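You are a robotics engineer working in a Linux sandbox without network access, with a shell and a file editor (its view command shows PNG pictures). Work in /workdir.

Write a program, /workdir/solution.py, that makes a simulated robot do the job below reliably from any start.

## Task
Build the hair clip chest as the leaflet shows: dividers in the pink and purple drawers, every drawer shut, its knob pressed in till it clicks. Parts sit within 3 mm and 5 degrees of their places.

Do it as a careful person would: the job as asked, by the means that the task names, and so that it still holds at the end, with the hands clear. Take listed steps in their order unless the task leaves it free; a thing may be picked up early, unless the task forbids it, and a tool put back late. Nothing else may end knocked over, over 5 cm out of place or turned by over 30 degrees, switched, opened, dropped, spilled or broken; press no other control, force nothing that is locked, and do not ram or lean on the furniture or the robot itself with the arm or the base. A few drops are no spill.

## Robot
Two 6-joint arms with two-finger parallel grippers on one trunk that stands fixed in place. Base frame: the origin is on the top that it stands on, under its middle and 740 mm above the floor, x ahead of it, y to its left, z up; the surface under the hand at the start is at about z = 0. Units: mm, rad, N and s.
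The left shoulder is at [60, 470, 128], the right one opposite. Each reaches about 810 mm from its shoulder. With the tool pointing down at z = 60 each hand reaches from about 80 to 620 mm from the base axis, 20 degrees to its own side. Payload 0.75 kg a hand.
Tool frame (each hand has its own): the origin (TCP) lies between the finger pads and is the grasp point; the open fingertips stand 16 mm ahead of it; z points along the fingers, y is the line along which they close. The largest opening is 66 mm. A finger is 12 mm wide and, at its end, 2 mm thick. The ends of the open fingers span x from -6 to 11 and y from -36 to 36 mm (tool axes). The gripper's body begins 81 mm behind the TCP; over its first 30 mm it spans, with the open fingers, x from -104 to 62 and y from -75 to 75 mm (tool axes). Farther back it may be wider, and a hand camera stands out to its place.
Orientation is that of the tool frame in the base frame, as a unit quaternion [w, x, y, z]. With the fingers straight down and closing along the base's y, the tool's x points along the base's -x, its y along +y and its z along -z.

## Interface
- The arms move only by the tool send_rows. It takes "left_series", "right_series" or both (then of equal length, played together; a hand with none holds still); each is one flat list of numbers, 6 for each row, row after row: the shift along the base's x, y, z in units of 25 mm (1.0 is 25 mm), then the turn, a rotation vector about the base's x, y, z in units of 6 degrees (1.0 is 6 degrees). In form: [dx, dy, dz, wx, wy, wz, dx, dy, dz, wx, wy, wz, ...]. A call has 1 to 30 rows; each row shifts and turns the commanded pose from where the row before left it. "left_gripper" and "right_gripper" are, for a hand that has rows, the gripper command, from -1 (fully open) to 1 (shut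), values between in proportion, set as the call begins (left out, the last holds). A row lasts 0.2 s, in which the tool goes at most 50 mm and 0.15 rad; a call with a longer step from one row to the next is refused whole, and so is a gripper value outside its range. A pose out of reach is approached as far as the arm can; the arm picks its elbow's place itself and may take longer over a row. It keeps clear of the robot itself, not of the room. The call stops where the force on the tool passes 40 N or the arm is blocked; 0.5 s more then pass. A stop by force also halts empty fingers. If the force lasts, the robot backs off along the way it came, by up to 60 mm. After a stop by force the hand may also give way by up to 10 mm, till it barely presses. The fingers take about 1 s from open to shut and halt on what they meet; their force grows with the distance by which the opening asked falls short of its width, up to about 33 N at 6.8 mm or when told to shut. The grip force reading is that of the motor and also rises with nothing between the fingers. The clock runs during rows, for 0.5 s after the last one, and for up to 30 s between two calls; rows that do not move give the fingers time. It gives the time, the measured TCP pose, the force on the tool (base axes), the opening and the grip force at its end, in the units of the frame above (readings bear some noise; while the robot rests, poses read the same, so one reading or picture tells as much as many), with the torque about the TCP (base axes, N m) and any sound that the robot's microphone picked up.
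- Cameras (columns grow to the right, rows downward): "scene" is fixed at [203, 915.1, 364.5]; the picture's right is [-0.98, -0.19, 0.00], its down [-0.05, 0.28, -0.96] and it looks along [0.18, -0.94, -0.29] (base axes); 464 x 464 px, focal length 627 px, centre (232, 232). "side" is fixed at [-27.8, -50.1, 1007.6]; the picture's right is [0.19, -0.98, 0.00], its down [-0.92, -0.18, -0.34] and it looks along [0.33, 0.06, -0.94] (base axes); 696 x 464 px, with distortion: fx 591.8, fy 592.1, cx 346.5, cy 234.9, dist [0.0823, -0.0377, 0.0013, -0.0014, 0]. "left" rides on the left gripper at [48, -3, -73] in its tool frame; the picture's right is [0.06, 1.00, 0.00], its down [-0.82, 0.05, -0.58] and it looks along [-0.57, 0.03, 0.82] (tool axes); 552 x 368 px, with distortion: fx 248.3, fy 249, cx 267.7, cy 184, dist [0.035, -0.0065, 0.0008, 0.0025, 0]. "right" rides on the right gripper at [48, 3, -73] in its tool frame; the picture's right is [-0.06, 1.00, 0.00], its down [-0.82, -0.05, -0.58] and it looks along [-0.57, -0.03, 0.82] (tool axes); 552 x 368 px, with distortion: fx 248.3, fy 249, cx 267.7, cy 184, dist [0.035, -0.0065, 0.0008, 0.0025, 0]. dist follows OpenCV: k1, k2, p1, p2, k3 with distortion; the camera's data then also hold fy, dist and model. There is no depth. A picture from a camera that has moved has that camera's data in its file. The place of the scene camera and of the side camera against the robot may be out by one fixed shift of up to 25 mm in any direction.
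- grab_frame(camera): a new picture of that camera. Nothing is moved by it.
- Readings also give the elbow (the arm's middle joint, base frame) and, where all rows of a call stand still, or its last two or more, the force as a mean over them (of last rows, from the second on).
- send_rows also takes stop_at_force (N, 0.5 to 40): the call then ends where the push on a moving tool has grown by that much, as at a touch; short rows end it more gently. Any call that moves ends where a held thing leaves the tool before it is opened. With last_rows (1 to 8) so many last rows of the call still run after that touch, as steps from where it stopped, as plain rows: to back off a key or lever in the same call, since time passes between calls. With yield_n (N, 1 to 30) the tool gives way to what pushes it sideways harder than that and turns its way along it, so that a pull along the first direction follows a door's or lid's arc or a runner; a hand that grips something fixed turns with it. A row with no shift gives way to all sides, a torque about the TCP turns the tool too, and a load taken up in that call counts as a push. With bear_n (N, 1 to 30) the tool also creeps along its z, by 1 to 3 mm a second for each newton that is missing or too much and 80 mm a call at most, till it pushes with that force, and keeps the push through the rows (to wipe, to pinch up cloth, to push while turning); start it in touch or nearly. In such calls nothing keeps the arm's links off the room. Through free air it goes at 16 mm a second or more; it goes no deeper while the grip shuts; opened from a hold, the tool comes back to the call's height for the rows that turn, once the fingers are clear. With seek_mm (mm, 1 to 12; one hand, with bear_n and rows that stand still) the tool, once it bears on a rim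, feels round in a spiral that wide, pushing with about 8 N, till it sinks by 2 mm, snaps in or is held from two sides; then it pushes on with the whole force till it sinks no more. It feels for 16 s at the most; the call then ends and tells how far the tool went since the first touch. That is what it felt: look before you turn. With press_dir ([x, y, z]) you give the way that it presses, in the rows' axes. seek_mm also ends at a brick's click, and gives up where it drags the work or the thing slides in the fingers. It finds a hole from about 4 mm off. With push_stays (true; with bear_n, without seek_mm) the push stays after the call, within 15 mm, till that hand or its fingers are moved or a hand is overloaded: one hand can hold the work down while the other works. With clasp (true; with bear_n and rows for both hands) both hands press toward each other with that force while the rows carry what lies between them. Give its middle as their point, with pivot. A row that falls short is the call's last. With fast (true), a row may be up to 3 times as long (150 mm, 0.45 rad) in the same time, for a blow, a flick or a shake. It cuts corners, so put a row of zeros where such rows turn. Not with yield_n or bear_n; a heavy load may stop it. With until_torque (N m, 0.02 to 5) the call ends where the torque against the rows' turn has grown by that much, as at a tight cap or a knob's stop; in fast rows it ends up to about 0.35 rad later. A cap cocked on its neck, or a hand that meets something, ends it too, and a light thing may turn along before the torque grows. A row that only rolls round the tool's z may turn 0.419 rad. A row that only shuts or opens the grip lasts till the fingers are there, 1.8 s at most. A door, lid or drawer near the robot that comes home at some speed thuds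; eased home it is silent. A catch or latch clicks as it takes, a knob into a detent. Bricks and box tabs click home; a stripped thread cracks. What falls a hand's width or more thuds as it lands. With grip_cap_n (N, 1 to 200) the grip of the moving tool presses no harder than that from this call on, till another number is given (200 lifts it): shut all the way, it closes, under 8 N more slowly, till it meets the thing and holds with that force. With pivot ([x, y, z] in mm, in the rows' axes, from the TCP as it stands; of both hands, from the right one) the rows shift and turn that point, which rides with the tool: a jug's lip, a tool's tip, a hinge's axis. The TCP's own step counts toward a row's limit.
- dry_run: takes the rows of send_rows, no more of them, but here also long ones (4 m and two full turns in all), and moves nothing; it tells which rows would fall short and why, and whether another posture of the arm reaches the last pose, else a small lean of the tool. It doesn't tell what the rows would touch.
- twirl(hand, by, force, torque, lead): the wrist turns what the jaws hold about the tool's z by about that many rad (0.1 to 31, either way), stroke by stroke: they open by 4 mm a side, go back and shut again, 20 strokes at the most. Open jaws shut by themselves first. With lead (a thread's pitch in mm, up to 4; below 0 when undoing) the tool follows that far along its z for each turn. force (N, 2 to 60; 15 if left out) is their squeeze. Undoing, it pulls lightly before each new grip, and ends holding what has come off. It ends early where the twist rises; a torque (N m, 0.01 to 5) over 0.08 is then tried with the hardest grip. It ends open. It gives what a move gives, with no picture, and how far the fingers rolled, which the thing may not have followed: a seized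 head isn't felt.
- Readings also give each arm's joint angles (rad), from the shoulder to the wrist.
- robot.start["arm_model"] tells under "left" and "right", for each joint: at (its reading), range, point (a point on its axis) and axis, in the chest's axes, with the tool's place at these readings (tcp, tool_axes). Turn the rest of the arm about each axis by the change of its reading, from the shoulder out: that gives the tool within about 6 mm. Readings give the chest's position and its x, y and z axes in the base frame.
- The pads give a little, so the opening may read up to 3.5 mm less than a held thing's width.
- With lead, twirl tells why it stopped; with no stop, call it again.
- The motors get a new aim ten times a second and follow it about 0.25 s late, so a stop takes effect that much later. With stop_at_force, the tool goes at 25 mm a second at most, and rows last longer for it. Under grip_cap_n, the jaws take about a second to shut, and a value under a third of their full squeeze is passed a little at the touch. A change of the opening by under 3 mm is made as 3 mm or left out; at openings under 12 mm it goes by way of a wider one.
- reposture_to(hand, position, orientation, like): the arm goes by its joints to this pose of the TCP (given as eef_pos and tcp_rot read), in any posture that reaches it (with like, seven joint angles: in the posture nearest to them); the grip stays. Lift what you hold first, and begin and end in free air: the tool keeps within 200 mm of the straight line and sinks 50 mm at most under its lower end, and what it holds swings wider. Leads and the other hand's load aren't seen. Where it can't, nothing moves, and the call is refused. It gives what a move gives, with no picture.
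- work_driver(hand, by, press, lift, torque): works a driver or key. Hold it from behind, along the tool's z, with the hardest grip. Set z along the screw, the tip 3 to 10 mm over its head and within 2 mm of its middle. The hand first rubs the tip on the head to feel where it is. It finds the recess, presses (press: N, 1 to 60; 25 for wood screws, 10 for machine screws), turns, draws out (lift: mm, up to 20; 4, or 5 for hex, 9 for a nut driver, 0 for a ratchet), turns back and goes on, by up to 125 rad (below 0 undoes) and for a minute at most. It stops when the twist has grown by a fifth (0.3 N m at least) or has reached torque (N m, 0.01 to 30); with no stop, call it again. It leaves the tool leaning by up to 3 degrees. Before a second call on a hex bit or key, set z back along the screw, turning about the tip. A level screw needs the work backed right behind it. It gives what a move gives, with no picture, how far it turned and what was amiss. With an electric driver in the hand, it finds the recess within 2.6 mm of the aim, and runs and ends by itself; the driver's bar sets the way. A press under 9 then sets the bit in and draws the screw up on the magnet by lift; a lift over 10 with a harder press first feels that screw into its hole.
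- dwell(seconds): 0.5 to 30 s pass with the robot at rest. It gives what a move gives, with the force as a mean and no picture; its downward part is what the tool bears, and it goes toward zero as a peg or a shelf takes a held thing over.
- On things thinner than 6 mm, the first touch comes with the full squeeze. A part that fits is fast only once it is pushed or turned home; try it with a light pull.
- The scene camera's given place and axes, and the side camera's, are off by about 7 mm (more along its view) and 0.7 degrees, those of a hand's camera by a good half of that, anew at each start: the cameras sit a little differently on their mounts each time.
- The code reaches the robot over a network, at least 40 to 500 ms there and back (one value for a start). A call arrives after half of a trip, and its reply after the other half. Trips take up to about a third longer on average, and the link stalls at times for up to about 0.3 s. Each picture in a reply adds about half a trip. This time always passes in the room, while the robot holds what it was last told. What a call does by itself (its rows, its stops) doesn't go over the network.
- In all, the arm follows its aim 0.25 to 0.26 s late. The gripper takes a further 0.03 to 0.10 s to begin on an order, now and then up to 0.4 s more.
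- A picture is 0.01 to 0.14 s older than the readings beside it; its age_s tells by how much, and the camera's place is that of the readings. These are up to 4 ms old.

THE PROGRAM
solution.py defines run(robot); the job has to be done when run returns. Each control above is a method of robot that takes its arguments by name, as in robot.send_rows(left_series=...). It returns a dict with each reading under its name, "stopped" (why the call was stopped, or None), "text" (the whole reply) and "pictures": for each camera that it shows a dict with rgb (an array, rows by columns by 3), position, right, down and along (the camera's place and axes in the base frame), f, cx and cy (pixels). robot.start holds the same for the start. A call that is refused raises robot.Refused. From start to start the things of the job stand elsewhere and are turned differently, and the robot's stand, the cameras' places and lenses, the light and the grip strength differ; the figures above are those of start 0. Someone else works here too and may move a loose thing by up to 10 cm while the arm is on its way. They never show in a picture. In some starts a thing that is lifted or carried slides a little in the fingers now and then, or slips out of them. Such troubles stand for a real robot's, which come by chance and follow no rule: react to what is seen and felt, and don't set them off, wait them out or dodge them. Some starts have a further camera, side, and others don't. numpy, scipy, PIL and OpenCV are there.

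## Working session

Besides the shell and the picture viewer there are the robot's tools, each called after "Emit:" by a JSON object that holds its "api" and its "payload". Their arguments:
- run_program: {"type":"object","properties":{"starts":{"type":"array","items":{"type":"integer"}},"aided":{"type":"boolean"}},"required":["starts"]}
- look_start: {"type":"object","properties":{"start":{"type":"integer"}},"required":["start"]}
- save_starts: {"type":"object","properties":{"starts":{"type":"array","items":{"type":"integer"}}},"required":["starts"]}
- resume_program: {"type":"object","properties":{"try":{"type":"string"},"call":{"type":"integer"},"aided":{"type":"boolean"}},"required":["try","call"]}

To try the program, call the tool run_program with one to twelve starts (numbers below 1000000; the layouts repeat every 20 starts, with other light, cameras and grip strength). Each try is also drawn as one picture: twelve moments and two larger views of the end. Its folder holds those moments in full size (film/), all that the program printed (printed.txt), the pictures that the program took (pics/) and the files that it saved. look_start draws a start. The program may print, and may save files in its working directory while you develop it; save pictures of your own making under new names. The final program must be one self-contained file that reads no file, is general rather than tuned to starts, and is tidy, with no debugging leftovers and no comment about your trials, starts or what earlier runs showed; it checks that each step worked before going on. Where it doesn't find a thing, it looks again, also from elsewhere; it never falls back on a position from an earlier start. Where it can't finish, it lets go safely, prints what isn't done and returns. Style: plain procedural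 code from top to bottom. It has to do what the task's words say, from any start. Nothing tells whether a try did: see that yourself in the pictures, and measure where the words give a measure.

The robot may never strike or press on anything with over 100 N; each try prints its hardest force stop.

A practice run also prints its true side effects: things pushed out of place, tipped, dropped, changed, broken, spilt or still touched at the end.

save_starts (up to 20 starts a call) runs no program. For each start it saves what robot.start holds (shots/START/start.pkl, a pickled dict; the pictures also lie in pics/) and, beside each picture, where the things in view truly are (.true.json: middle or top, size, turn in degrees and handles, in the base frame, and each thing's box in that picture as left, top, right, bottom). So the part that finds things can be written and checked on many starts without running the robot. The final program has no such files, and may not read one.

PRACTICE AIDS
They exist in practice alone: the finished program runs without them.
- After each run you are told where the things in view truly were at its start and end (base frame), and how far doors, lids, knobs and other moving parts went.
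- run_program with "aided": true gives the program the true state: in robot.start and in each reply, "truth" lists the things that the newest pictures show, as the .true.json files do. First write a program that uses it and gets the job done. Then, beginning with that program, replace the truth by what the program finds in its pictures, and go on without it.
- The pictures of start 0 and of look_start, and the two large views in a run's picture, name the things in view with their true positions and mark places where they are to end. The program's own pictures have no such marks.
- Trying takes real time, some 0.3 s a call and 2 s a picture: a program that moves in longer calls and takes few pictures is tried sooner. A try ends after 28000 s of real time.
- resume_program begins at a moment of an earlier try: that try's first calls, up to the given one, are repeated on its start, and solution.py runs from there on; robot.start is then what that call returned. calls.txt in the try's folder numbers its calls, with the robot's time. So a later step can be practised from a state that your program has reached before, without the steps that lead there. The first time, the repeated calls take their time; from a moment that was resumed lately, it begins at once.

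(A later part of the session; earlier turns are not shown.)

```bash
cd /workdir; cat dev/mk.sh; cat dev/x8.py; for s in 0 2; do echo == $s; cat runs/050_start$s/out.txt | cut -c1-220 | head -120; done
```

```text
#!/bin/bash
cd /workdir; cat src/[a-y]_*.py dev/dbg.py dev/$1.py > solution.py; python3 -m py_compile solution.py
CASES={0:('purple',shift(-50,0,14),0),2:('purple',shift(0,38,14),0),3:('purple',shift(-50,30,14),35),4:('tier',shift(-50,0,14),0),5:('tier',shift(-40,50,14),-25)}
def run(robot):
    import os
    robot=Proxy(robot);set_up_arms(robot.start);set_up_filter(robot.start)
    for h in arms: take_command(robot,h)
    attempt(robot,survey,SURVEY_ROWS[:1]);attempt(robot,place_base)
    kind,move_by,yaw=CASES[int(os.getcwd().split('start')[-1])%6]
    hand='right' if kind=='purple' else 'left'
    name=attempt(robot,fetch,hand,kind,where('base')@shift(0,-110,25) if kind=='purple' else where('base')@seat_on('base'))
    parts[name]['origin']=move_by@parts[name]['origin']@spin(Z,yaw);set_down(robot,hand)
    checkpoint(robot,'tipped')
    try:
        if kind=='purple':
            for side in (-1,1):
                d=attempt(robot,put_drawer,'purple','base',side);attempt(robot,shut_drawer,d,'base',side);checkpoint(robot,'d%d'%side)
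        else:
            storey='base'
            for k in range(2):
                below,storey=storey,attempt(robot,put_on,'tier',storey);attempt(robot,check_on,storey,below);checkpoint(robot,'t%d'%k)
    except Trouble: print('FAILED')
    attempt(robot,clear_hands)
== 0
    fr d left 0.73 -0.34 1.92 0.0 1.57 0.73 0.0 -0.0 0.0 -0.0 0.0 0.0 0.03 -6.74 2.18 -1.29 2.95 -0.59 0.0 0.0 0.0 0.0 0.0 0.0
    fr d right 0.68 -0.29 1.87 0.0 1.56 0.68 0.0 0.0 0.0 0.0 -0.0 0.0 -0.46 -7.68 4.29 0.47 0.8 2.01 0.0 0.0 0.0 0.0 0.0 0.0
    fr d left 0.34 -0.2 1.77 0.06 1.74 0.34 -0.0 0.0 -0.0 -0.0 0.0 0.0 -1.1 8.52 -4.69 1.46 2.1 -1.21 0.0 0.0 0.0 0.0 0.0 0.0
    [6 l] tier 1 s-1 q0.93 n149 chi1 [-0.01  0.01 -0.09  1.86  0.24  0.  ]
    [6 l] tier 2 s-1 q0.86 n113 chi1 [  2.01 -13.52  -1.55  -0.24  -0.26  -0.06]
    [6 l] knob 1 s-1 q0.91 n8 chi1 [ 0.73 -0.14 -0.16  0.01 -0.01  0.03]
    [6 l] knob 2 s-1 q0.96 n8 chi0 [-0.5   0.19 -0.02 -0.    0.01 -0.11]
    [6 l] knob 3 s-1 q0.97 n7 chi0 [ 0.76  0.16 -0.01  0.    0.01 -0.02]
    [6 l] knob 4 s-1 q0.91 n7 chi1 [ 0.25  0.04 -0.08 -0.01  0.   -0.18]
    [6 l] knob 5 s-1 q0.90 n7 chi1 [-0.05 -0.05 -0.06 -0.01  0.01 -0.1 ]
    [6 l] knob 6 s-1 q0.79 n6 chi0 [ 0.66  0.83 -0.1  -0.01 -0.02 -0.12]
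    fr d left 0.74 0.07 1.47 0.11 1.71 0.75 0.0 0.0 -0.0 -0.0 0.0 0.0 -0.95 6.47 -3.28 0.11 -1.66 0.34 0.0 0.0 0.0 0.0 0.0 0.0
    [8 l] tier 1 s0 q0.93 n148 chi4 [-1.2   5.83 -1.8  -0.25  0.03 -0.1 ]
    [8 l] top s-1 q0.95 n66 chi1 [-0.05  0.56  0.98 -0.17  0.1  -0.01]
    [8 l] divider 1 s-1 q0.88 n15 chi0 [-1.28  0.37  0.3  -0.01 -0.    1.21]
    [8 l] divider 2 s-1 q0.88 n14 chi1 [-0.55 -0.68  0.43 -0.01 -0.    0.06]
    [8 l] divider 3 s-1 q0.90 n13 chi3 [ 1.91  0.09  0.67  0.    0.01 -1.59]
    [8 l] divider 4 s-1 q0.85 n14 chi0 [0.9  0.52 0.24 0.   0.   0.53]
    fr d left 1.18 0.3 1.18 -0.09 1.61 1.13 0.0 0.0 -0.0 -0.0 0.0 0.0 2.81 8.1 -5.42 -5.22 0.67 7.68 0.0 0.0 0.0 0.0 0.0 0.0
    [10 l] purple 1 s-1 q0.84 n132 chi3 [-1.03 -0.54  1.46 -0.01 -0.61 -0.  ]
    [10 l] base s-1 q0.78 n129 chi0 [ 0.32 -0.13 -0.31  0.08 -0.12 -0.01]
    fr d left 0.72 -0.35 1.92 -0.01 1.54 0.69 0.0 -0.0 0.0 0.0 0.0 0.0 1.97 -10.22 4.9 -3.1 1.64 5.19 0.0 0.0 0.0 0.0 0.0 0.0
    fr d right 1.18 0.3 1.18 -0.08 1.63 1.17 -0.0 0.0 -0.0 0.0 0.0 -0.0 3.04 8.11 -5.83 -1.23 1.37 3.27 0.0 0.0 0.0 0.0 0.0 0.0
    [13 r] purple 1 s0 q0.81 n98 chi2 [-4.57 12.72  1.99  1.98 -0.54 -0.78]
    [13 r] base s0 q0.75 n90 chi5 [-0.1  -0.49 -0.7   0.36  0.35  0.05]
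    [13 r] green 1 s-1 q0.66 n84 chi5 [ 2.91  1.27 -3.4  -0.42 -0.08  0.01]
    [13 r] green 2 s-1 q0.64 n57 chi3 [ 0.82  3.5  -2.58 -0.21 -0.26  0.08]
    [13 r] pink 1 s-1 q0.81 n98 chi1 [ 0.09  0.05 -0.16 -0.09 -0.24  0.  ]
    fr d right 0.74 0.1 1.43 0.09 1.74 0.77 0.0 0.0 -0.0 -0.0 0.0 0.0 -2.79 -3.9 -1.76 3.03 4.44 1.45 0.0 0.0 0.0 0.0 0.0 0.0
    [15 r] pink 1 s0 q0.84 n87 chi2 [-1.83 -1.36  1.44 -0.12  0.29 -0.  ]
    [15 r] green 1 s0 q0.78 n90 chi6 [-0.75 -0.44  0.78  0.03 -0.44 -0.26]
    [15 r] purple 1 s0 q0.78 n96 chi2 [ 0.51 -0.   -0.63 -0.16  0.06 -0.1 ]
    [15 r] green 2 s0 q0.64 n66 chi6 [ 0.25 -0.62  0.42  0.4   0.22  0.02]
    [15 r] purple 2 s-1 q0.74 n70 chi0 [  0.09 -12.38  -0.49   0.12   0.03  -0.08]
    fr d right 0.35 -0.18 1.74 0.04 1.74 0.37 -0.0 0.0 0.0 -0.0 -0.0 0.0 -2.43 -9.28 3.62 2.75 1.32 -3.75 0.0 0.0 0.0 0.0 0.0 0.0
    [17 r] purple 1 s0 q0.83 n122 chi6 [-0.83 -0.5  -4.6  -0.06 -0.33 -0.06]
    [17 r] pink 1 s0 q0.80 n102 chi3 [-0.21  0.08  0.44  0.08  0.47  0.02]
    [17 r] green 1 s0 q0.71 n88 chi14 [-1.61 -0.49  1.99 -0.19  0.44 -0.13]
    [17 r] pink 2 s-1 q0.66 n73 chi7 [ 0.29 -0.44  1.19  0.26  0.31 -0.08]
    fr d right 0.69 -0.29 1.87 -0.03 1.56 0.71 0.0 0.0 0.0 -0.0 -0.0 0.0 2.07 -4.92 1.12 -2.19 2.12 0.09 0.0 0.0 0.0 0.0 0.0 0.0
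    fr d left 1.15 0.48 0.92 -0.25 1.61 1.08 -0.0 0.0 -0.0 -0.0 0.0 -0.0 -0.15 14.33 -10.94 0.88 3.35 -2.8 0.0 0.0 0.0 0.0 0.0 0.0
    [20 l] base s-1 q0.83 n182 chi1 [-5.98 -1.73  1.89 -0.08 -0.22  0.04]
    fr d left 0.74 -0.34 1.91 -0.01 1.55 0.69 0.0 -0.0 0.0 0.0 0.0 0.0 0.05 -8.21 3.67 -0.67 1.77 2.73 0.0 0.0 0.0 0.0 0.0 0.0
    fr d right 1.41 0.55 1.02 -0.54 1.48 1.45 0.0 0.0 -0.0 -0.0 0.0 -0.0 1.26 10.43 -3.71 -6.53 -1.07 6.25 0.0 0.0 0.0 0.0 0.0 0.0
    [23 r] base s0 q0.70 n127 chi3 [ 0.11 -1.52 -0.35  0.15  0.29 -0.  ]
    fr d right 0.81 0.71 0.94 0.35 1.25 -1.02 0.0 -0.0 0.0 -0.0 -0.0 0.0 -2.39 1.08 6.78 5.14 -2.0 -4.58 0.0 0.0 0.0 0.0 0.0 0.0
    [25 r] base s0 q0.86 n175 chi4 [-0.8   0.12  2.04 -0.08  0.01 -0.12]
    fr d right 0.83 0.77 0.94 0.35 1.18 -1.02 1.0 1.0 -1.0 1.0 -1.0 1.0 -0.41 -5.94 9.48 1.3 -0.74 2.17 0.0 0.0 0.0 0.0 0.0 0.0
    [28 r] base s0 q0.79 n149 chi1 [-0.04  0.2   0.16  0.   -0.12 -0.05]
    fr d right 0.85 0.82 0.93 0.36 1.14 -1.01 1.0 1.0 -1.0 1.0 -1.0 1.0 1.95 -0.77 0.19 -0.13 -0.13 -0.97 -0.24 -3.56 5.69 0.78 -0.44 1.3
    settle [-0.96  0.77  0.01]
    fr i right 0.85 0.82 0.93 0.36 1.14 -1.01 1.0 0.0 -1.0 0.0 1.0 0.0 1.84 0.06 1.83 -0.28 -5.85 -1.92 0.92 -4.03 5.8 0.7 -0.52 0.72
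    settle [-0.78  0.05  0.81]
    fr i right 0.85 0.82 0.93 0.36 1.14 -1.01 1.0 0.0 1.0 0.0 -1.0 0.0 1.75 0.01 -3.13 -0.07 -0.92 0.07 2.4 -4.03 7.27 0.7 -5.2 0.72
    settle [-1.67 -0.   -0.43]
    fr i right 0.85 0.82 0.93 0.36 1.14 -1.01 1.0 0.0 -1.0 0.0 -1.0 0.0 -1.43 -0.15 -1.1 0.83 0.56 -0.18 3.8 -4.03 4.76 0.7 -5.93 0.72
    settle [ 0.16 -0.59 -0.66]
  pick miss base [ 0.17 -0.57 -0.66  0.07 -0.05 -0.11]
  base [ 1.91  0.03 -7.23] 1 right
    fr d right 1.17 0.58 1.14 -0.42 1.27 1.27 -0.0 -1.0 -1.0 1.0 1.0 -1.0 -2.1 8.33 -12.25 -3.22 8.82 0.51 2.65 -4.03 3.88 0.7 -5.48 0.72
    fr d right 1.3 0.48 0.91 -0.28 1.66 1.29 -0.0 0.0 -0.0 -0.0 0.0 -0.0 -3.65 -0.52 -9.65 1.88 8.92 -3.78 2.65 0.97 -2.12 -1.23 -0.19 1.03
    [42 r] base s-1 q0.71 n147 chi4 [ 0.   -0.42  0.34 -0.48  0.06 -0.04]
  base end [ 1.91 -1.05  0.11] [344.95  -1.25   0.11] -89.68096752270687
    fr d right 0.98 0.14 1.61 -0.02 1.38 1.0 0.0 0.0 -0.0 -0.0 0.0 0.0 -5.92 -10.6 7.41 2.7 -0.97 -0.84 2.65 0.97 -2.12 -1.23 -0.19 1.03
    [44 r] purple 2 s0 q0.69 n60 chi2 [-0.4   0.99 -0.14  0.19 -0.06  0.2 ]
    [44 r] purple 1 s-1 q0.88 n138 chi0 [-0.02 -0.19  0.64  0.05  0.06  0.01]
    fr d right 1.0 0.18 1.77 -0.02 1.17 1.01 0.0 0.0 -0.0 -0.0 0.0 0.0 -1.2 4.59 6.63 -0.88 -0.49 0.84 2.65 0.97 -2.12 -1.23 -0.19 1.03
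    [46 r] purple 1 s0 q0.85 n168 chi1 [-0.19  0.36 -0.2  -0.05  0.1  -0.04]
    fr d right 1.0 0.24 1.84 -0.02 1.05 1.01 -1.0 1.0 1.0 -1.0 -1.0 0.0 -3.01 4.11 -2.44 2.54 2.16 -4.04 2.65 0.97 -2.12 -1.23 -0.19 1.03
    [48 r] purple 1 s0 q0.85 n198 chi1 [ 0.02 -0.07 -0.17  0.    0.08 -0.03]
    fr d right 1.0 0.28 1.87 -0.02 0.97 1.01 0.0 1.0 1.0 0.0 -1.0 -0.0 -3.36 -1.3 4.52 0.15 -2.74 -1.49 0.85 3.44 -3.58 0.29 1.11 1.03
    settle [-0.53 -1.53  0.62]
    fr i right 1.0 0.29 1.87 -0.02 0.98 1.01 -1.0 0.0 1.0 0.0 0.0 0.0 -1.99 0.34 0.47 -0.12 0.3 0.47 0.85 2.66 -0.87 0.29 -0.54 1.03
    settle [-0.56 -0.66  0.28]
  pick miss purple 1 [-0.55 -0.67  0.28 -0.07 -0.04  0.06]
    fr d right 1.0 0.24 1.84 -0.02 1.05 1.01 -0.0 -1.0 -1.0 -0.0 1.0 0.0 -0.28 -1.96 -0.84 0.22 1.47 -0.25 -0.75 2.66 -0.5 0.29 -0.54 1.03
    fr d right 1.11 0.14 1.91 -0.02 1.08 1.13 -0.0 1.0 1.0 -0.0 -1.0 -0.0 0.29 2.58 -3.81 -0.08 -1.17 -5.76 -0.75 1.48 -1.0 0.29 0.34 1.03
    fr d right 1.11 0.11 1.88 -0.03 1.14 1.13 0.0 -1.0 -1.0 0.0 1.0 -0.0 0.42 -1.52 2.94 0.55 2.05 1.17 -0.75 3.03 -3.29 0.29 -0.36 1.03
== tipped at call 56 t=146 cpu=34
    fr d right 1.18 -0.01 1.51 -0.02 1.64 1.2 0.0 0.0 -0.0 0.0 0.0 0.0 0.58 -3.03 -7.69 0.23 7.37 2.97 -0.75 2.12 -1.52 0.29 0.87 1.03
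    [58 r] purple 2 s0 q0.59 n50 chi0 [-0.42 -0.38  0.11 -0.05 -0.04  0.02]
    fr d right 1.43 -0.09 1.6 -0.02 1.63 1.45 -0.0 0.0 -0.0 0.0 -0.0 -0.0 -1.69 -3.74 -0.41 3.31 2.55 -3.93 -0.75 2.12 -1.52 0.29 0.87 1.03
    [60 r] purple 2 s0 q0.60 n40 chi1 [-0.5  -0.45 -0.45 -0.04  0.04  0.03]
    fr d right 1.01 0.1 1.36 -0.02 1.67 1.03 0.0 -0.0 0.0 0.0 0.0 0.0 -1.02 8.32 -3.16 0.48 0.18 -2.2 -0.75 2.12 -1.52 0.29 0.87 1.03
    [62 r] purple 2 s0 q0.61 n52 chi3 [-0.05  0.16  0.6   0.37 -0.01 -0.02]
    [62 r] purple 1 s-1 q0.71 n68 chi12 [-0.04 -0.97  6.82 -0.19 -0.   -0.07]
    fr d right 1.08 0.06 1.7 -0.02 1.38 1.1 -0.0 -0.0 0.0 0.0 0.0 0.0 -0.93 0.36 -0.09 4.33 1.3 -4.96 -0.75 2.12 -1.52 0.29 0.87 1.03
    [64 r] purple 2 s0 q0.69 n66 chi1 [ 0.03  0.41  0.24  0.06 -0.08  0.05]
    fr d right 1.17 -0.01 1.5 -0.02 1.64 1.19 0.0 -0.0 0.0 -0.0 -0.0 0.0 0.65 -2.83 -5.51 1.23 3.65 1.63 -0.75 2.12 -1.52 0.29 0.87 1.03
    [66 r] purple 2 s0 q0.60 n51 chi3 [-0.37 -0.62 -0.36 -0.33 -0.1   0.12]
    fr d right 1.42 -0.09 1.6 -0.02 1.63 1.44 -0.0 -0.0 0.0 0.0 0.0 0.0 1.83 -5.06 4.69 0.05 -2.31 -0.78 -0.75 2.12 -1.52 0.29 0.87 1.03
    [68 r] purple 2 s0 q0.57 n38 chi1 [-0.39  0.05 -0.05 -0.07  0.05 -0.12]
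    fr d right 1.0 0.11 1.36 -0.02 1.67 1.02 0.0 -0.0 0.0 -0.0 0.0 0.0 -1.05 9.1 -3.59 -0.15 0.62 -0.47 -0.75 2.12 -1.52 0.29 0.87 1.03
    [70 r] purple 2 s0 q0.64 n55 chi5 [-0.32  0.21  0.75  0.43  0.01  0.14]
    [70 r] purple 1 s-1 q0.76 n65 chi9 [-0.   -0.73  5.77 -0.14 -0.   -0.01]
    fr d right 1.09 0.04 1.67 -0.02 1.41 1.11 -0.0 -0.0 0.0 -0.0 0.0 -0.0 0.57 -3.26 4.84 2.99 -3.55 1.59 -0.75 2.12 -1.52 0.29 0.87 1.03
    [72 r] purple 2 s0 q0.65 n63 chi0 [ 0.16  0.11 -0.2  -0.01 -0.03 -0.02]
    fr d right 1.17 -0.01 1.5 -0.02 1.64 1.19 0.0 0.0 -0.0 0.0 0.0 0.0 -0.61 -2.3 -0.82 3.08 -4.45 -4.32 -0.75 2.12 -1.52 0.29 0.87 1.03
    [74 r] purple 2 s0 q0.62 n52 chi2 [-0.4  -0.5  -0.07 -0.22 -0.03 -0.07]
    fr d right 1.42 -0.09 1.6 -0.02 1.62 1.44 0.0 0.0 -0.0 -0.0 0.0 -0.0 -0.41 -10.41 6.41 1.76 -1.78 -4.86 -0.75 2.12 -1.52 0.29 0.87 1.03
    [76 r] purple 2 s0 q0.57 n38 chi0 [ 0.19  0.11  0.05 -0.07  0.01 -0.05]
    fr d right 1.0 0.11 1.36 -0.02 1.67 1.02 0.0 -0.0 0.0 0.0 -0.0 0.0 -3.88 8.12 -4.1 1.07 -2.62 -3.13 -0.75 2.12 -1.52 0.29 0.87 1.03
    [78 r] purple 2 s0 q0.65 n57 chi5 [-0.17  0.4   0.68  0.43 -0.01  0.14]
    [78 r] purple 1 s-1 q0.75 n66 chi10 [ 0.01 -0.82  6.36 -0.16  0.   -0.  ]
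    fr d right 1.1 0.03 1.64 -0.02 1.46 1.12 0.0 0.0 0.0 0.0 -0.0 0.0 -1.44 -3.31 1.13 4.64 1.82 -4.33 -0.75 2.12 -1.52 0.29 0.87 1.03
    [80 r] purple 2 s0 q0.70 n69 chi1 [ 0.17  0.51 -0.12  0.04  0.07  0.02]
    fr d right 1.17 -0.01 1.5 -0.02 1.64 1.19 0.0 0.0 -0.0 -0.0 0.0 0.0 -0.09 2.08 -2.34 3.26 -4.25 -0.4 -0.75 2.12 -1.52 0.29 0.87 1.03
    [82 r] purple 2 s0 q0.60 n50 chi3 [-0.63 -0.6  -0.14 -0.21 -0.02  0.04]
    fr d right 1.42 -0.09 1.6 -0.02 1.62 1.44 0.0 -0.0 0.0 0.0 0.0 0.0 1.37 -7.67 7.08 1.55 -3.26 -1.41 -0.75 2.12 -1.52 0.29 0.87 1.03
    [84 r] purple 2 s0 q0.56 n37 chi2 [-0.26 -0.1  -0.38 -0.15 -0.04 -0.06]
    fr d right 1.0 0.1 1.36 -0.02 1.67 1.02 0.0 0.0 0.0 0.0 0.0 0.0 -1.78 10.04 -4.18 1.48 0.65 -3.9 -0.75 2.12 -1.52 0.29 0.87 1.03
    [86 r] purple 2 s0 q0.62 n53 chi6 [ 0.39  0.25  0.85  0.41 -0.09  0.01]
    [86 r] purple 1 s-1 q0.74 n63 chi8 [ 0.   -0.69  5.48 -0.14 -0.   -0.01]
    fr d right 1.11 0.02 1.61 -0.02 1.49 1.13 -0.0 0.0 -0.0 0.0 0.0 -0.0 0.64 -7.53 5.51 2.98 -1.64 -2.8 -0.75 2.12 -1.52 0.29 0.87 1.03
    [88 r] purple 2 s0 q0.63 n61 chi1 [-0.52 -0.03 -0.15 -0.07  0.02  0.03]
    fr d right 1.17 -0.01 1.5 -0.02 1.64 1.19 -0.0 0.0 -0.0 -0.0 0.0 -0.0 0.48 -4.63 -5.42 1.49 3.92 -2.75 -0.75 2.12 -1.52 0.29 0.87 1.03
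    [90 r] purple 2 s0 q0.61 n52 chi2 [ 0.27 -0.51 -0.33 -0.18 -0.04  0.12]
    fr d right 1.42 -0.09 1.6 -0.02 1.63 1.44 0.0 -0.0 0.0 0.0 -0.0 0.0 -0.5 -7.82 4.09 1.61 -1.78 0.43 -0.75 2.12 -1.52 0.29 0.87 1.03
    [92 r] purple 2 s0 q0.55 n37 chi1 [ 0.35  0.32  0.21 -0.03  0.01 -0.13]
    fr d right 1.0 0.11 1.36 -0.02 1.67 1.02 -0.0 0.0 -0.0 -0.0 0.0 0.0 -4.34 9.93 -3.11 0.62 0.16 -4.0 -0.75 2.12 -1.52 0.29 0.87 1.03
== 2
    fr d left 0.73 -0.34 1.92 0.0 1.57 0.73 0.0 -0.0 0.0 0.0 0.0 0.0 -5.25 -7.94 2.26 2.49 0.88 -6.56 0.0 0.0 0.0 0.0 0.0 0.0
    fr d right 0.68 -0.29 1.87 0.0 1.56 0.68 0.0 0.0 -0.0 -0.0 0.0 0.0 4.82 -7.66 2.34 -2.46 0.42 4.58 0.0 0.0 0.0 0.0 0.0 0.0
    fr d left 0.34 -0.2 1.77 0.06 1.74 0.34 0.0 0.0 0.0 -0.0 0.0 0.0 -1.91 6.2 -3.1 -0.52 1.68 -6.28 0.0 0.0 0.0 0.0 0.0 0.0
    [6 l] tier 1 s-1 q0.89 n140 chi5 [ 0.15 -3.5  -0.07  2.67  3.77  0.17]
    [6 l] tier 2 s-1 q0.78 n105 chi5 [ 26.41 -19.63  -1.45  -1.61  -0.18  -0.52]
    [6 l] knob 1 s-1 q0.92 n7 chi1 [ 0.47 -0.49 -0.11  0.01  0.01  0.2 ]
    [6 l] knob 2 s-1 q0.95 n7 chi1 [-0.49 -0.7   0.05  0.01  0.01  0.07]
    [6 l] knob 3 s-1 q0.89 n7 chi2 [-0.01 -0.64 -0.1   0.01 -0.    0.03]
    [6 l] knob 4 s-1 q0.84 n5 chi0 [ 0.1  -0.27 -0.02 -0.01 -0.01 -0.24]
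    [6 l] knob 5 s-1 q0.80 n6 chi0 [ 0.73 -0.23 -0.1  -0.02  0.   -0.21]
    [6 l] knob 6 s-1 q0.98 n4 chi0 [ 1.47 -0.76  0.08 -0.01 -0.01 -0.03]
    fr d left 0.75 0.07 1.46 0.05 1.73 0.76 0.0 0.0 -0.0 -0.0 0.0 0.0 1.41 4.62 0.05 -0.33 0.23 4.92 0.0 0.0 0.0 0.0 0.0 0.0
    [8 l] tier 1 s0 q0.87 n161 chi8 [  0.66 -16.89  -2.42  -0.2    0.06  -0.08]
    [8 l] top s-1 q0.92 n66 chi2 [-0.01  1.12  2.   -0.39  0.02 -0.  ]
    [8 l] divider 1 s-1 q0.81 n14 chi0 [-1.71 -0.29  0.25  0.01 -0.01 -1.55]
    [8 l] divider 2 s-1 q0.80 n13 chi2 [-1.59 -0.17  1.01  0.02 -0.02 -1.99]
    fr d left 1.19 0.31 1.17 -0.13 1.61 1.27 -0.0 0.0 -0.0 -0.0 0.0 -0.0 0.42 5.55 -5.3 -1.24 -0.67 -1.94 0.0 0.0 0.0 0.0 0.0 0.0
    [10 l] purple 1 s-1 q0.83 n101 chi13 [ 2.91  1.75 -4.03  0.21 -0.87  0.14]
    [10 l] base s-1 q0.69 n117 chi1 [ 0.08 -0.47  0.84 -0.08  0.12  0.01]
    fr d left 0.74 -0.34 1.91 -0.05 1.55 0.83 0.0 0.0 -0.0 0.0 0.0 0.0 -1.95 -7.87 7.95 1.17 1.99 -1.7 0.0 0.0 0.0 0.0 0.0 0.0
    fr d right 1.18 0.3 1.18 -0.08 1.63 1.17 -0.0 0.0 -0.0 -0.0 0.0 0.0 2.71 12.41 -6.71 -3.31 -0.28 -0.08 0.0 0.0 0.0 0.0 0.0 0.0
    [13 r] purple 1 s0 q0.93 n105 chi2 [-1.09  0.03 -0.96 -2.04 -0.41  1.39]
    [13 r] base s0 q0.80 n141 chi12 [ 1.28  1.56 -1.56 -0.24  0.15 -0.07]
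    [13 r] green 1 s-1 q0.77 n97 chi5 [ 3.71  1.67 -4.04 -0.18 -0.16 -0.03]
    [13 r] green 2 s-1 q0.81 n61 chi3 [ 1.3   1.78 -2.79  0.06 -0.17 -0.23]
    [13 r] pink 1 s-1 q0.94 n101 chi6 [ 1.72  1.26 -2.79 -0.12 -0.47  0.05]
    fr d right 0.72 0.08 1.46 0.15 1.76 0.73 0.0 0.0 -0.0 -0.0 0.0 0.0 -3.7 -7.42 2.26 0.77 5.95 -1.1 0.0 0.0 0.0 0.0 0.0 0.0
    [15 r] pink 1 s0 q0.97 n97 chi8 [-3.54 -3.03  2.53  0.01  0.75 -0.17]
    [15 r] green 1 s0 q0.93 n91 chi4 [ 0.1  -0.23 -0.17 -0.11 -0.42 -0.34]
    [15 r] purple 1 s0 q0.91 n111 chi5 [ 0.46 -0.12 -0.3   0.15  0.22 -0.13]
    [15 r] green 2 s0 q0.79 n85 chi4 [ 0.19 -0.21 -0.48 -0.05  0.26 -0.11]
    [15 r] purple 2 s-1 q0.94 n85 chi1 [  0.18 -13.65  -1.84  -0.    -0.04   0.  ]
    fr d right 0.32 -0.2 1.76 0.1 1.76 0.31 -0.0 -0.0 0.0 -0.0 0.0 0.0 -6.66 -10.0 5.93 1.86 -0.59 -10.94 0.0 0.0 0.0 0.0 0.0 0.0
    [17 r] green 1 s0 q0.93 n94 chi2 [-1.21 -1.08  0.05 -0.18  0.15 -0.11]
    [17 r] pink 1 s0 q0.90 n83 chi3 [ 0.01  0.13 -0.46  0.18  0.21 -0.13]
    [17 r] purple 1 s0 q0.89 n116 chi4 [ 0.04 -0.26 -0.34 -0.15  0.2  -0.07]
    [17 r] pink 2 s-1 q0.91 n84 chi1 [-0.25  0.57 -1.3   0.05  0.05  0.03]
    fr d right 0.66 -0.29 1.87 0.04 1.58 0.65 0.0 0.0 -0.0 -0.0 0.0 0.0 4.66 -9.04 3.48 -2.43 0.82 6.56 0.0 0.0 0.0 0.0 0.0 0.0
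    fr d left 1.26 0.43 1.0 -0.3 1.6 1.32 -0.0 0.0 -0.0 0.0 0.0 -0.0 1.32 11.76 -7.54 -3.86 -0.21 1.62 0.0 0.0 0.0 0.0 0.0 0.0
    [20 l] base s-1 q0.74 n162 chi3 [ 0.2  -0.64  0.9  -0.3   0.25  0.07]
    fr d left 0.76 -0.33 1.9 -0.05 1.55 0.83 0.0 0.0 -0.0 0.0 0.0 0.0 -3.08 -5.51 3.25 -0.03 3.27 -8.7 0.0 0.0 0.0 0.0 0.0 0.0
    fr d right 1.47 0.5 1.1 -0.49 1.53 1.48 0.0 0.0 -0.0 0.0 0.0 0.0 2.18 12.61 -6.46 -3.86 0.62 2.23 0.0 0.0 0.0 0.0 0.0 0.0
    [23 r] base s0 q0.82 n153 chi2 [ 0.94 -1.65 -0.48 -0.42 -0.14  0.12]
    fr d right 0.66 -0.29 1.87 0.04 1.58 0.65 0.0 0.0 -0.0 0.0 0.0 0.0 -5.1 -9.94 3.01 1.09 3.82 -1.65 0.0 0.0 0.0 0.0 0.0 0.0
    fr d left 0.99 0.74 0.83 -0.05 1.57 -2.46 -0.0 0.0 -0.0 -0.0 0.0 -0.0 -1.29 11.17 -4.8 1.72 3.93 -0.6 0.0 0.0 0.0 0.0 0.0 0.0
    [27 l] base s0 q0.78 n140 chi10 [-1.75  2.33  3.62  0.85  0.38  0.11]
    fr d left 0.99 0.74 0.94 -0.06 1.44 -2.46 -1.0 1.0 1.0 -1.0 -1.0 0.0 0.0 -2.45 1.41 2.15 -0.23 0.35 0.0 0.0 0.0 0.0 0.0 0.0
    [30 l] base s0 q0.72 n107 chi6 [-0.9  -0.61  0.08  0.25  0.09 -0.02]
    fr d left 0.99 0.75 1.0 -0.06 1.37 -2.46 -0.0 1.0 1.0 0.0 -1.0 0.0 -0.29 5.56 -8.03 1.7 1.14 -1.77 0.0 -1.47 0.84 1.29 -0.14 0.0
    settle [1.09 0.95 0.64]
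    fr i left 0.99 0.75 1.01 -0.06 1.37 -2.46 0.0 0.0 1.0 0.0 -1.0 0.0 -0.04 0.25 2.88 -0.42 -6.13 -0.02 0.0 1.86 -3.97 1.29 0.55 0.0
    settle [0.32 0.31 1.04]
    fr i left 0.99 0.75 1.01 -0.06 1.36 -2.46 -0.0 0.0 1.0 0.0 -1.0 0.0 -0.03 -0.69 4.03 0.37 -0.23 -1.36 0.0 1.86 -1.67 1.29 -4.25 0.0
    settle [-0.94 -0.4   0.87]
    fr i left 0.99 0.75 1.01 -0.06 1.36 -2.45 1.0 0.0 1.0 0.0 1.0 0.0 -0.97 0.1 2.18 -0.03 1.25 -0.51 0.0 1.86 1.55 1.29 -4.44 0.0
    settle [-0.39 -0.95  0.68]
  pick miss base [-0.29 -0.91  0.66  0.21 -0.48  0.09]
  base [ 0.23  0.3  -6.53] 1 left
    fr d left 1.06 0.79 0.7 -0.07 1.64 -2.0 0.0 1.0 -1.0 0.0 1.0 -1.0 -0.39 3.09 3.98 -3.01 -2.86 3.31 -0.78 1.86 3.29 1.29 -3.43 0.0
    fr d left 1.32 0.51 0.88 -0.31 1.66 1.36 -0.0 0.0 -0.0 -0.0 0.0 -0.0 0.01 -2.05 -10.38 0.19 5.75 -2.06 -0.78 3.72 5.68 1.29 -5.15 1.99
    [44 l] base s-1 q0.75 n160 chi1 [ 0.01  0.5  -0.87 -0.3   0.16  0.  ]
  base end [ 0.72  2.17 -0.1 ] [348.17  -0.72  -0.1 ] -89.64529649872672
    fr d left 0.76 -0.33 1.91 -0.05 1.55 0.83 0.0 0.0 -0.0 -0.0 0.0 0.0 -2.23 -9.16 -2.89 2.27 6.43 -9.25 -0.78 3.72 5.68 1.29 -5.15 1.99
    fr d right 0.9 0.15 1.61 0.04 1.41 0.89 0.0 -0.0 0.0 0.0 0.0 0.0 3.46 14.23 -10.35 -0.43 0.09 5.47 0.0 0.0 0.0 0.0 0.0 0.0
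    [47 r] purple 2 s0 q0.83 n75 chi2 [ 0.31  0.26  0.12  0.17 -0.27  0.15]
    [47 r] purple 1 s-1 q0.93 n143 chi1 [ 0.01  0.08 -0.3   0.18  0.02 -0.02]
    fr d right 0.92 0.19 1.77 0.04 1.21 0.9 0.0 0.0 -0.0 -0.0 0.0 -0.0 1.25 5.56 3.99 0.5 -0.9 1.95 0.0 0.0 0.0 0.0 0.0 0.0
    [49 r] purple 1 s0 q0.92 n179 chi1 [0.21 0.43 0.18 0.16 0.12 0.09]
    fr d right 0.92 0.24 1.84 0.04 1.08 0.9 1.0 1.0 1.0 -1.0 -1.0 1.0 0.03 0.04 1.56 -0.21 -0.23 2.47 0.0 0.0 0.0 0.0 0.0 0.0
    [51 r] purple 1 s0 q0.88 n205 chi0 [ 0.14 -0.15  0.1   0.01  0.09 -0.02]
    fr d right 0.92 0.28 1.87 0.04 1.0 0.9 -0.0 1.0 1.0 0.0 -1.0 0.0 -0.08 -2.32 0.33 -0.96 4.75 0.82 0.02 0.02 0.93 -0.12 -0.14 1.48
    settle [ 0.36 -0.82 -0.83]
    fr i right 0.92 0.29 1.87 0.04 1.0 0.9 -1.0 0.0 -1.0 0.0 1.0 0.0 -0.89 0.04 -2.41 0.84 -0.6 -0.28 0.02 -1.37 1.13 -0.12 2.71 1.48
    settle [-0.72  0.77 -0.66]
    fr i right 0.92 0.29 1.87 0.04 1.01 0.9 -0.0 0.0 -1.0 0.0 -0.0 0.0 -0.2 0.16 -1.15 0.06 -0.93 0.02 -0.7 -1.37 -0.79 -0.12 2.23 1.48
    settle [-0.38  0.42 -0.24]
  pick miss purple 1 [-0.34  0.37 -0.25 -0.25 -0.19  0.04]
    fr d right 0.92 0.24 1.83 0.04 1.09 0.9 -0.0 -1.0 -1.0 -0.0 1.0 0.0 0.26 -4.68 2.98 0.3 -0.95 -0.24 -0.7 -1.37 -1.71 -0.12 2.23 1.48
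    fr d right 0.97 0.31 1.67 0.04 1.18 0.96 -0.0 1.0 1.0 -0.0 -1.0 0.0 3.57 5.82 -2.69 -1.32 0.97 -2.67 -0.7 -4.18 0.08 -0.12 1.66 1.48
    fr d right 0.97 0.28 1.63 0.04 1.25 0.95 0.0 -1.0 -1.0 1.0 1.0 -0.0 1.33 -3.78 2.79 -0.13 1.21 -3.55 -0.7 -0.69 -1.53 -0.12 2.25 1.48
== tipped at call 60 t=176 cpu=35
    fr d right 1.03 0.18 1.26 0.04 1.72 1.02 -0.0 -0.0 0.0 0.0 -0.0 -0.0 3.96 -3.79 -9.01 -2.14 6.06 2.47 -0.7 -2.95 0.14 -0.2 2.97 1.48
    [62 r] purple 1 s-1 q0.70 n73 chi3 [ 0.03  1.09 -3.94 -0.08  0.13 -0.11]
    fr d right 0.94 0.24 1.49 0.04 1.44 0.93 0.0 0.0 -0.0 0.0 0.0 0.0 1.08 4.02 10.01 0.78 -6.81 -0.99 -0.7 -2.95 0.14 -0.2 2.97 1.48
    [64 r] purple 1 s-1 q0.71 n110 chi2 [ 0.01 -0.1   0.21 -0.19  0.2  -0.01]
    fr d right 0.96 0.27 1.65 0.05 1.24 0.97 -0.0 0.0 -0.0 -0.0 0.0 0.0 4.85 5.44 6.43 -1.69 -1.58 2.4 -0.7 -2.95 0.14 -0.2 2.97 1.48
    [66 r] purple 1 s0 q0.56 n111 chi14 [-0.72 -0.28  2.08 -0.03  0.88  0.02]
    [66 r] purple 1 s3 q0.57 n112 chi14 [-0.73 -0.31  2.09 -0.03  0.89  0.03]
    [66 r] purple 1 s9 q0.56 n112 chi14 [-0.72 -0.31  2.09 -0.03  0.88  0.02]
    fr d right 0.96 0.32 1.71 0.05 1.13 0.97 1.0 1.0 1.0 1.0 -1.0 1.0 2.4 -1.48 2.53 -0.71 -3.9 0.72 -0.7 -2.95 0.14 -0.2 2.97 1.48
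    [68 r] purple 1 s0 q0.46 n109 chi21 [-1.1  -0.75  1.79  0.08  1.03 -0.01]
    [68 r] purple 1 s3 q0.46 n109 chi22 [-1.12 -0.82  1.77  0.03  1.07 -0.  ]
    [68 r] purple 1 s9 q0.46 n109 chi21 [-1.1  -0.81  1.77  0.02  1.03 -0.01]
    fr d right 0.96 0.3 1.69 0.05 1.18 0.96 -0.0 -1.0 -1.0 -0.0 1.0 1.0 0.32 -1.4 -1.78 -1.23 2.27 -0.13 0.74 -3.84 1.66 -0.63 0.63 1.91
    [70 r] purple 1 s0 q0.52 n115 chi14 [-0.75 -0.21  1.65  0.02  0.99 -0.01]
    [70 r] purple 1 s3 q0.52 n116 chi15 [-0.77 -0.24  1.67  0.05  1.03 -0.02]
    [70 r] purple 1 s9 q0.52 n116 chi16 [-0.79 -0.27  1.65  0.    1.07 -0.02]
TROUBLE purple 1 is not where it was
    fr d left 0.76 -0.33 1.86 -0.05 1.59 0.84 0.0 1.0 -1.0 -0.0 1.0 0.0 0.09 0.08 -9.74 0.06 9.01 0.1 -0.78 3.72 5.68 1.29 -5.15 1.99
    fr d right 0.96 0.28 1.66 0.05 1.22 0.97 -0.0 -1.0 -1.0 -0.0 1.0 1.0 1.34 -0.37 -0.64 -0.6 -1.06 2.83 0.74 -4.68 0.59 -0.63 1.99 1.83
    fr d right 1.02 0.16 1.28 0.05 1.71 1.0 -0.0 0.0 -0.0 0.0 0.0 0.0 2.19 -0.15 -7.17 0.37 5.18 -0.31 0.74 -4.9 0.2 -0.63 1.36 3.53
    [76 r] purple 1 s-1 q0.72 n76 chi4 [-0.01  0.66 -2.36  0.01  0.35 -0.01]
    fr d right 0.94 0.23 1.49 0.05 1.44 0.93 0.0 0.0 0.0 0.0 0.0 0.0 -2.53 9.38 3.94 -0.26 -2.07 -6.06 0.74 -4.9 0.2 -0.63 1.36 3.53
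    [78 r] purple 1 s-1 q0.72 n111 chi4 [ 0.01 -0.05  0.18 -0.36  0.38 -0.  ]
    fr d right 0.96 0.27 1.65 0.05 1.24 0.96 0.0 0.0 -0.0 -0.0 0.0 0.0 -0.3 12.12 4.9 -1.03 -4.04 -2.21 0.74 -4.9 0.2 -0.63 1.36 3.53
    [80 r] purple 1 s0 q0.57 n110 chi12 [-1.17 -0.13  2.06  0.04  0.92  0.11]
    [80 r] purple 1 s3 q0.57 n110 chi13 [-1.24 -0.15  2.07  0.04  1.05  0.12]
    [80 r] purple 1 s9 q0.57 n110 chi13 [-1.24 -0.16  2.06  0.02  1.06  0.12]
    fr d right 0.96 0.31 1.72 0.05 1.12 0.96 -1.0 1.0 1.0 1.0 -1.0 -1.0 -0.17 9.98 -1.91 2.91 -1.36 -4.78 0.74 -4.9 0.2 -0.63 1.36 3.53
    [82 r] purple 1 s0 q0.44 n102 chi20 [-1.18 -0.13  2.09  0.01  1.2   0.03]
    [82 r] purple 1 s3 q0.44 n103 chi23 [-1.22 -0.33  2.13  0.07  1.3   0.03]
    [82 r] purple 1 s9 q0.45 n103 chi24 [-1.23 -0.41  2.15  0.1   1.33  0.02]
    fr d right 0.96 0.28 1.7 0.05 1.17 0.97 -0.0 -1.0 -1.0 -0.0 1.0 0.0 -0.96 -2.07 0.42 -0.75 0.09 -2.09 0.64 1.09 -0.94 1.12 0.54 0.66
    [84 r] purple 1 s0 q0.53 n115 chi19 [-1.06 -0.38  1.57 -0.03  1.41  0.06]
    [84 r] purple 1 s3 q0.53 n115 chi19 [-1.06 -0.38  1.61  0.    1.42  0.05]
    [84 r] purple 1 s9 q0.53 n115 chi19 [-1.07 -0.36  1.58 -0.02  1.44  0.06]
TROUBLE purple 1 is not where it was
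    fr d left 0.76 -0.33 1.82 -0.05 1.63 0.84 0.0 1.0 -1.0 -0.0 1.0 -0.0 1.5 -4.45 -1.75 -3.21 2.17 1.98 -0.78 3.77 -0.16 1.29 0.26 1.99
    fr d right 0.96 0.26 1.67 0.05 1.21 0.97 -0.0 -1.0 -1.0 -0.0 1.0 1.0 -0.01 0.69 -0.7 -0.21 1.51 -0.47 0.64 -0.16 -0.69 1.12 0.59 0.66
    fr d right 1.01 0.15 1.29 0.05 1.71 1.0 -0.0 0.0 0.0 -0.0 -0.0 0.0 0.03 -5.58 -6.19 1.14 2.39 -2.02 0.64 0.26 -1.11 1.12 1.5 0.38
```

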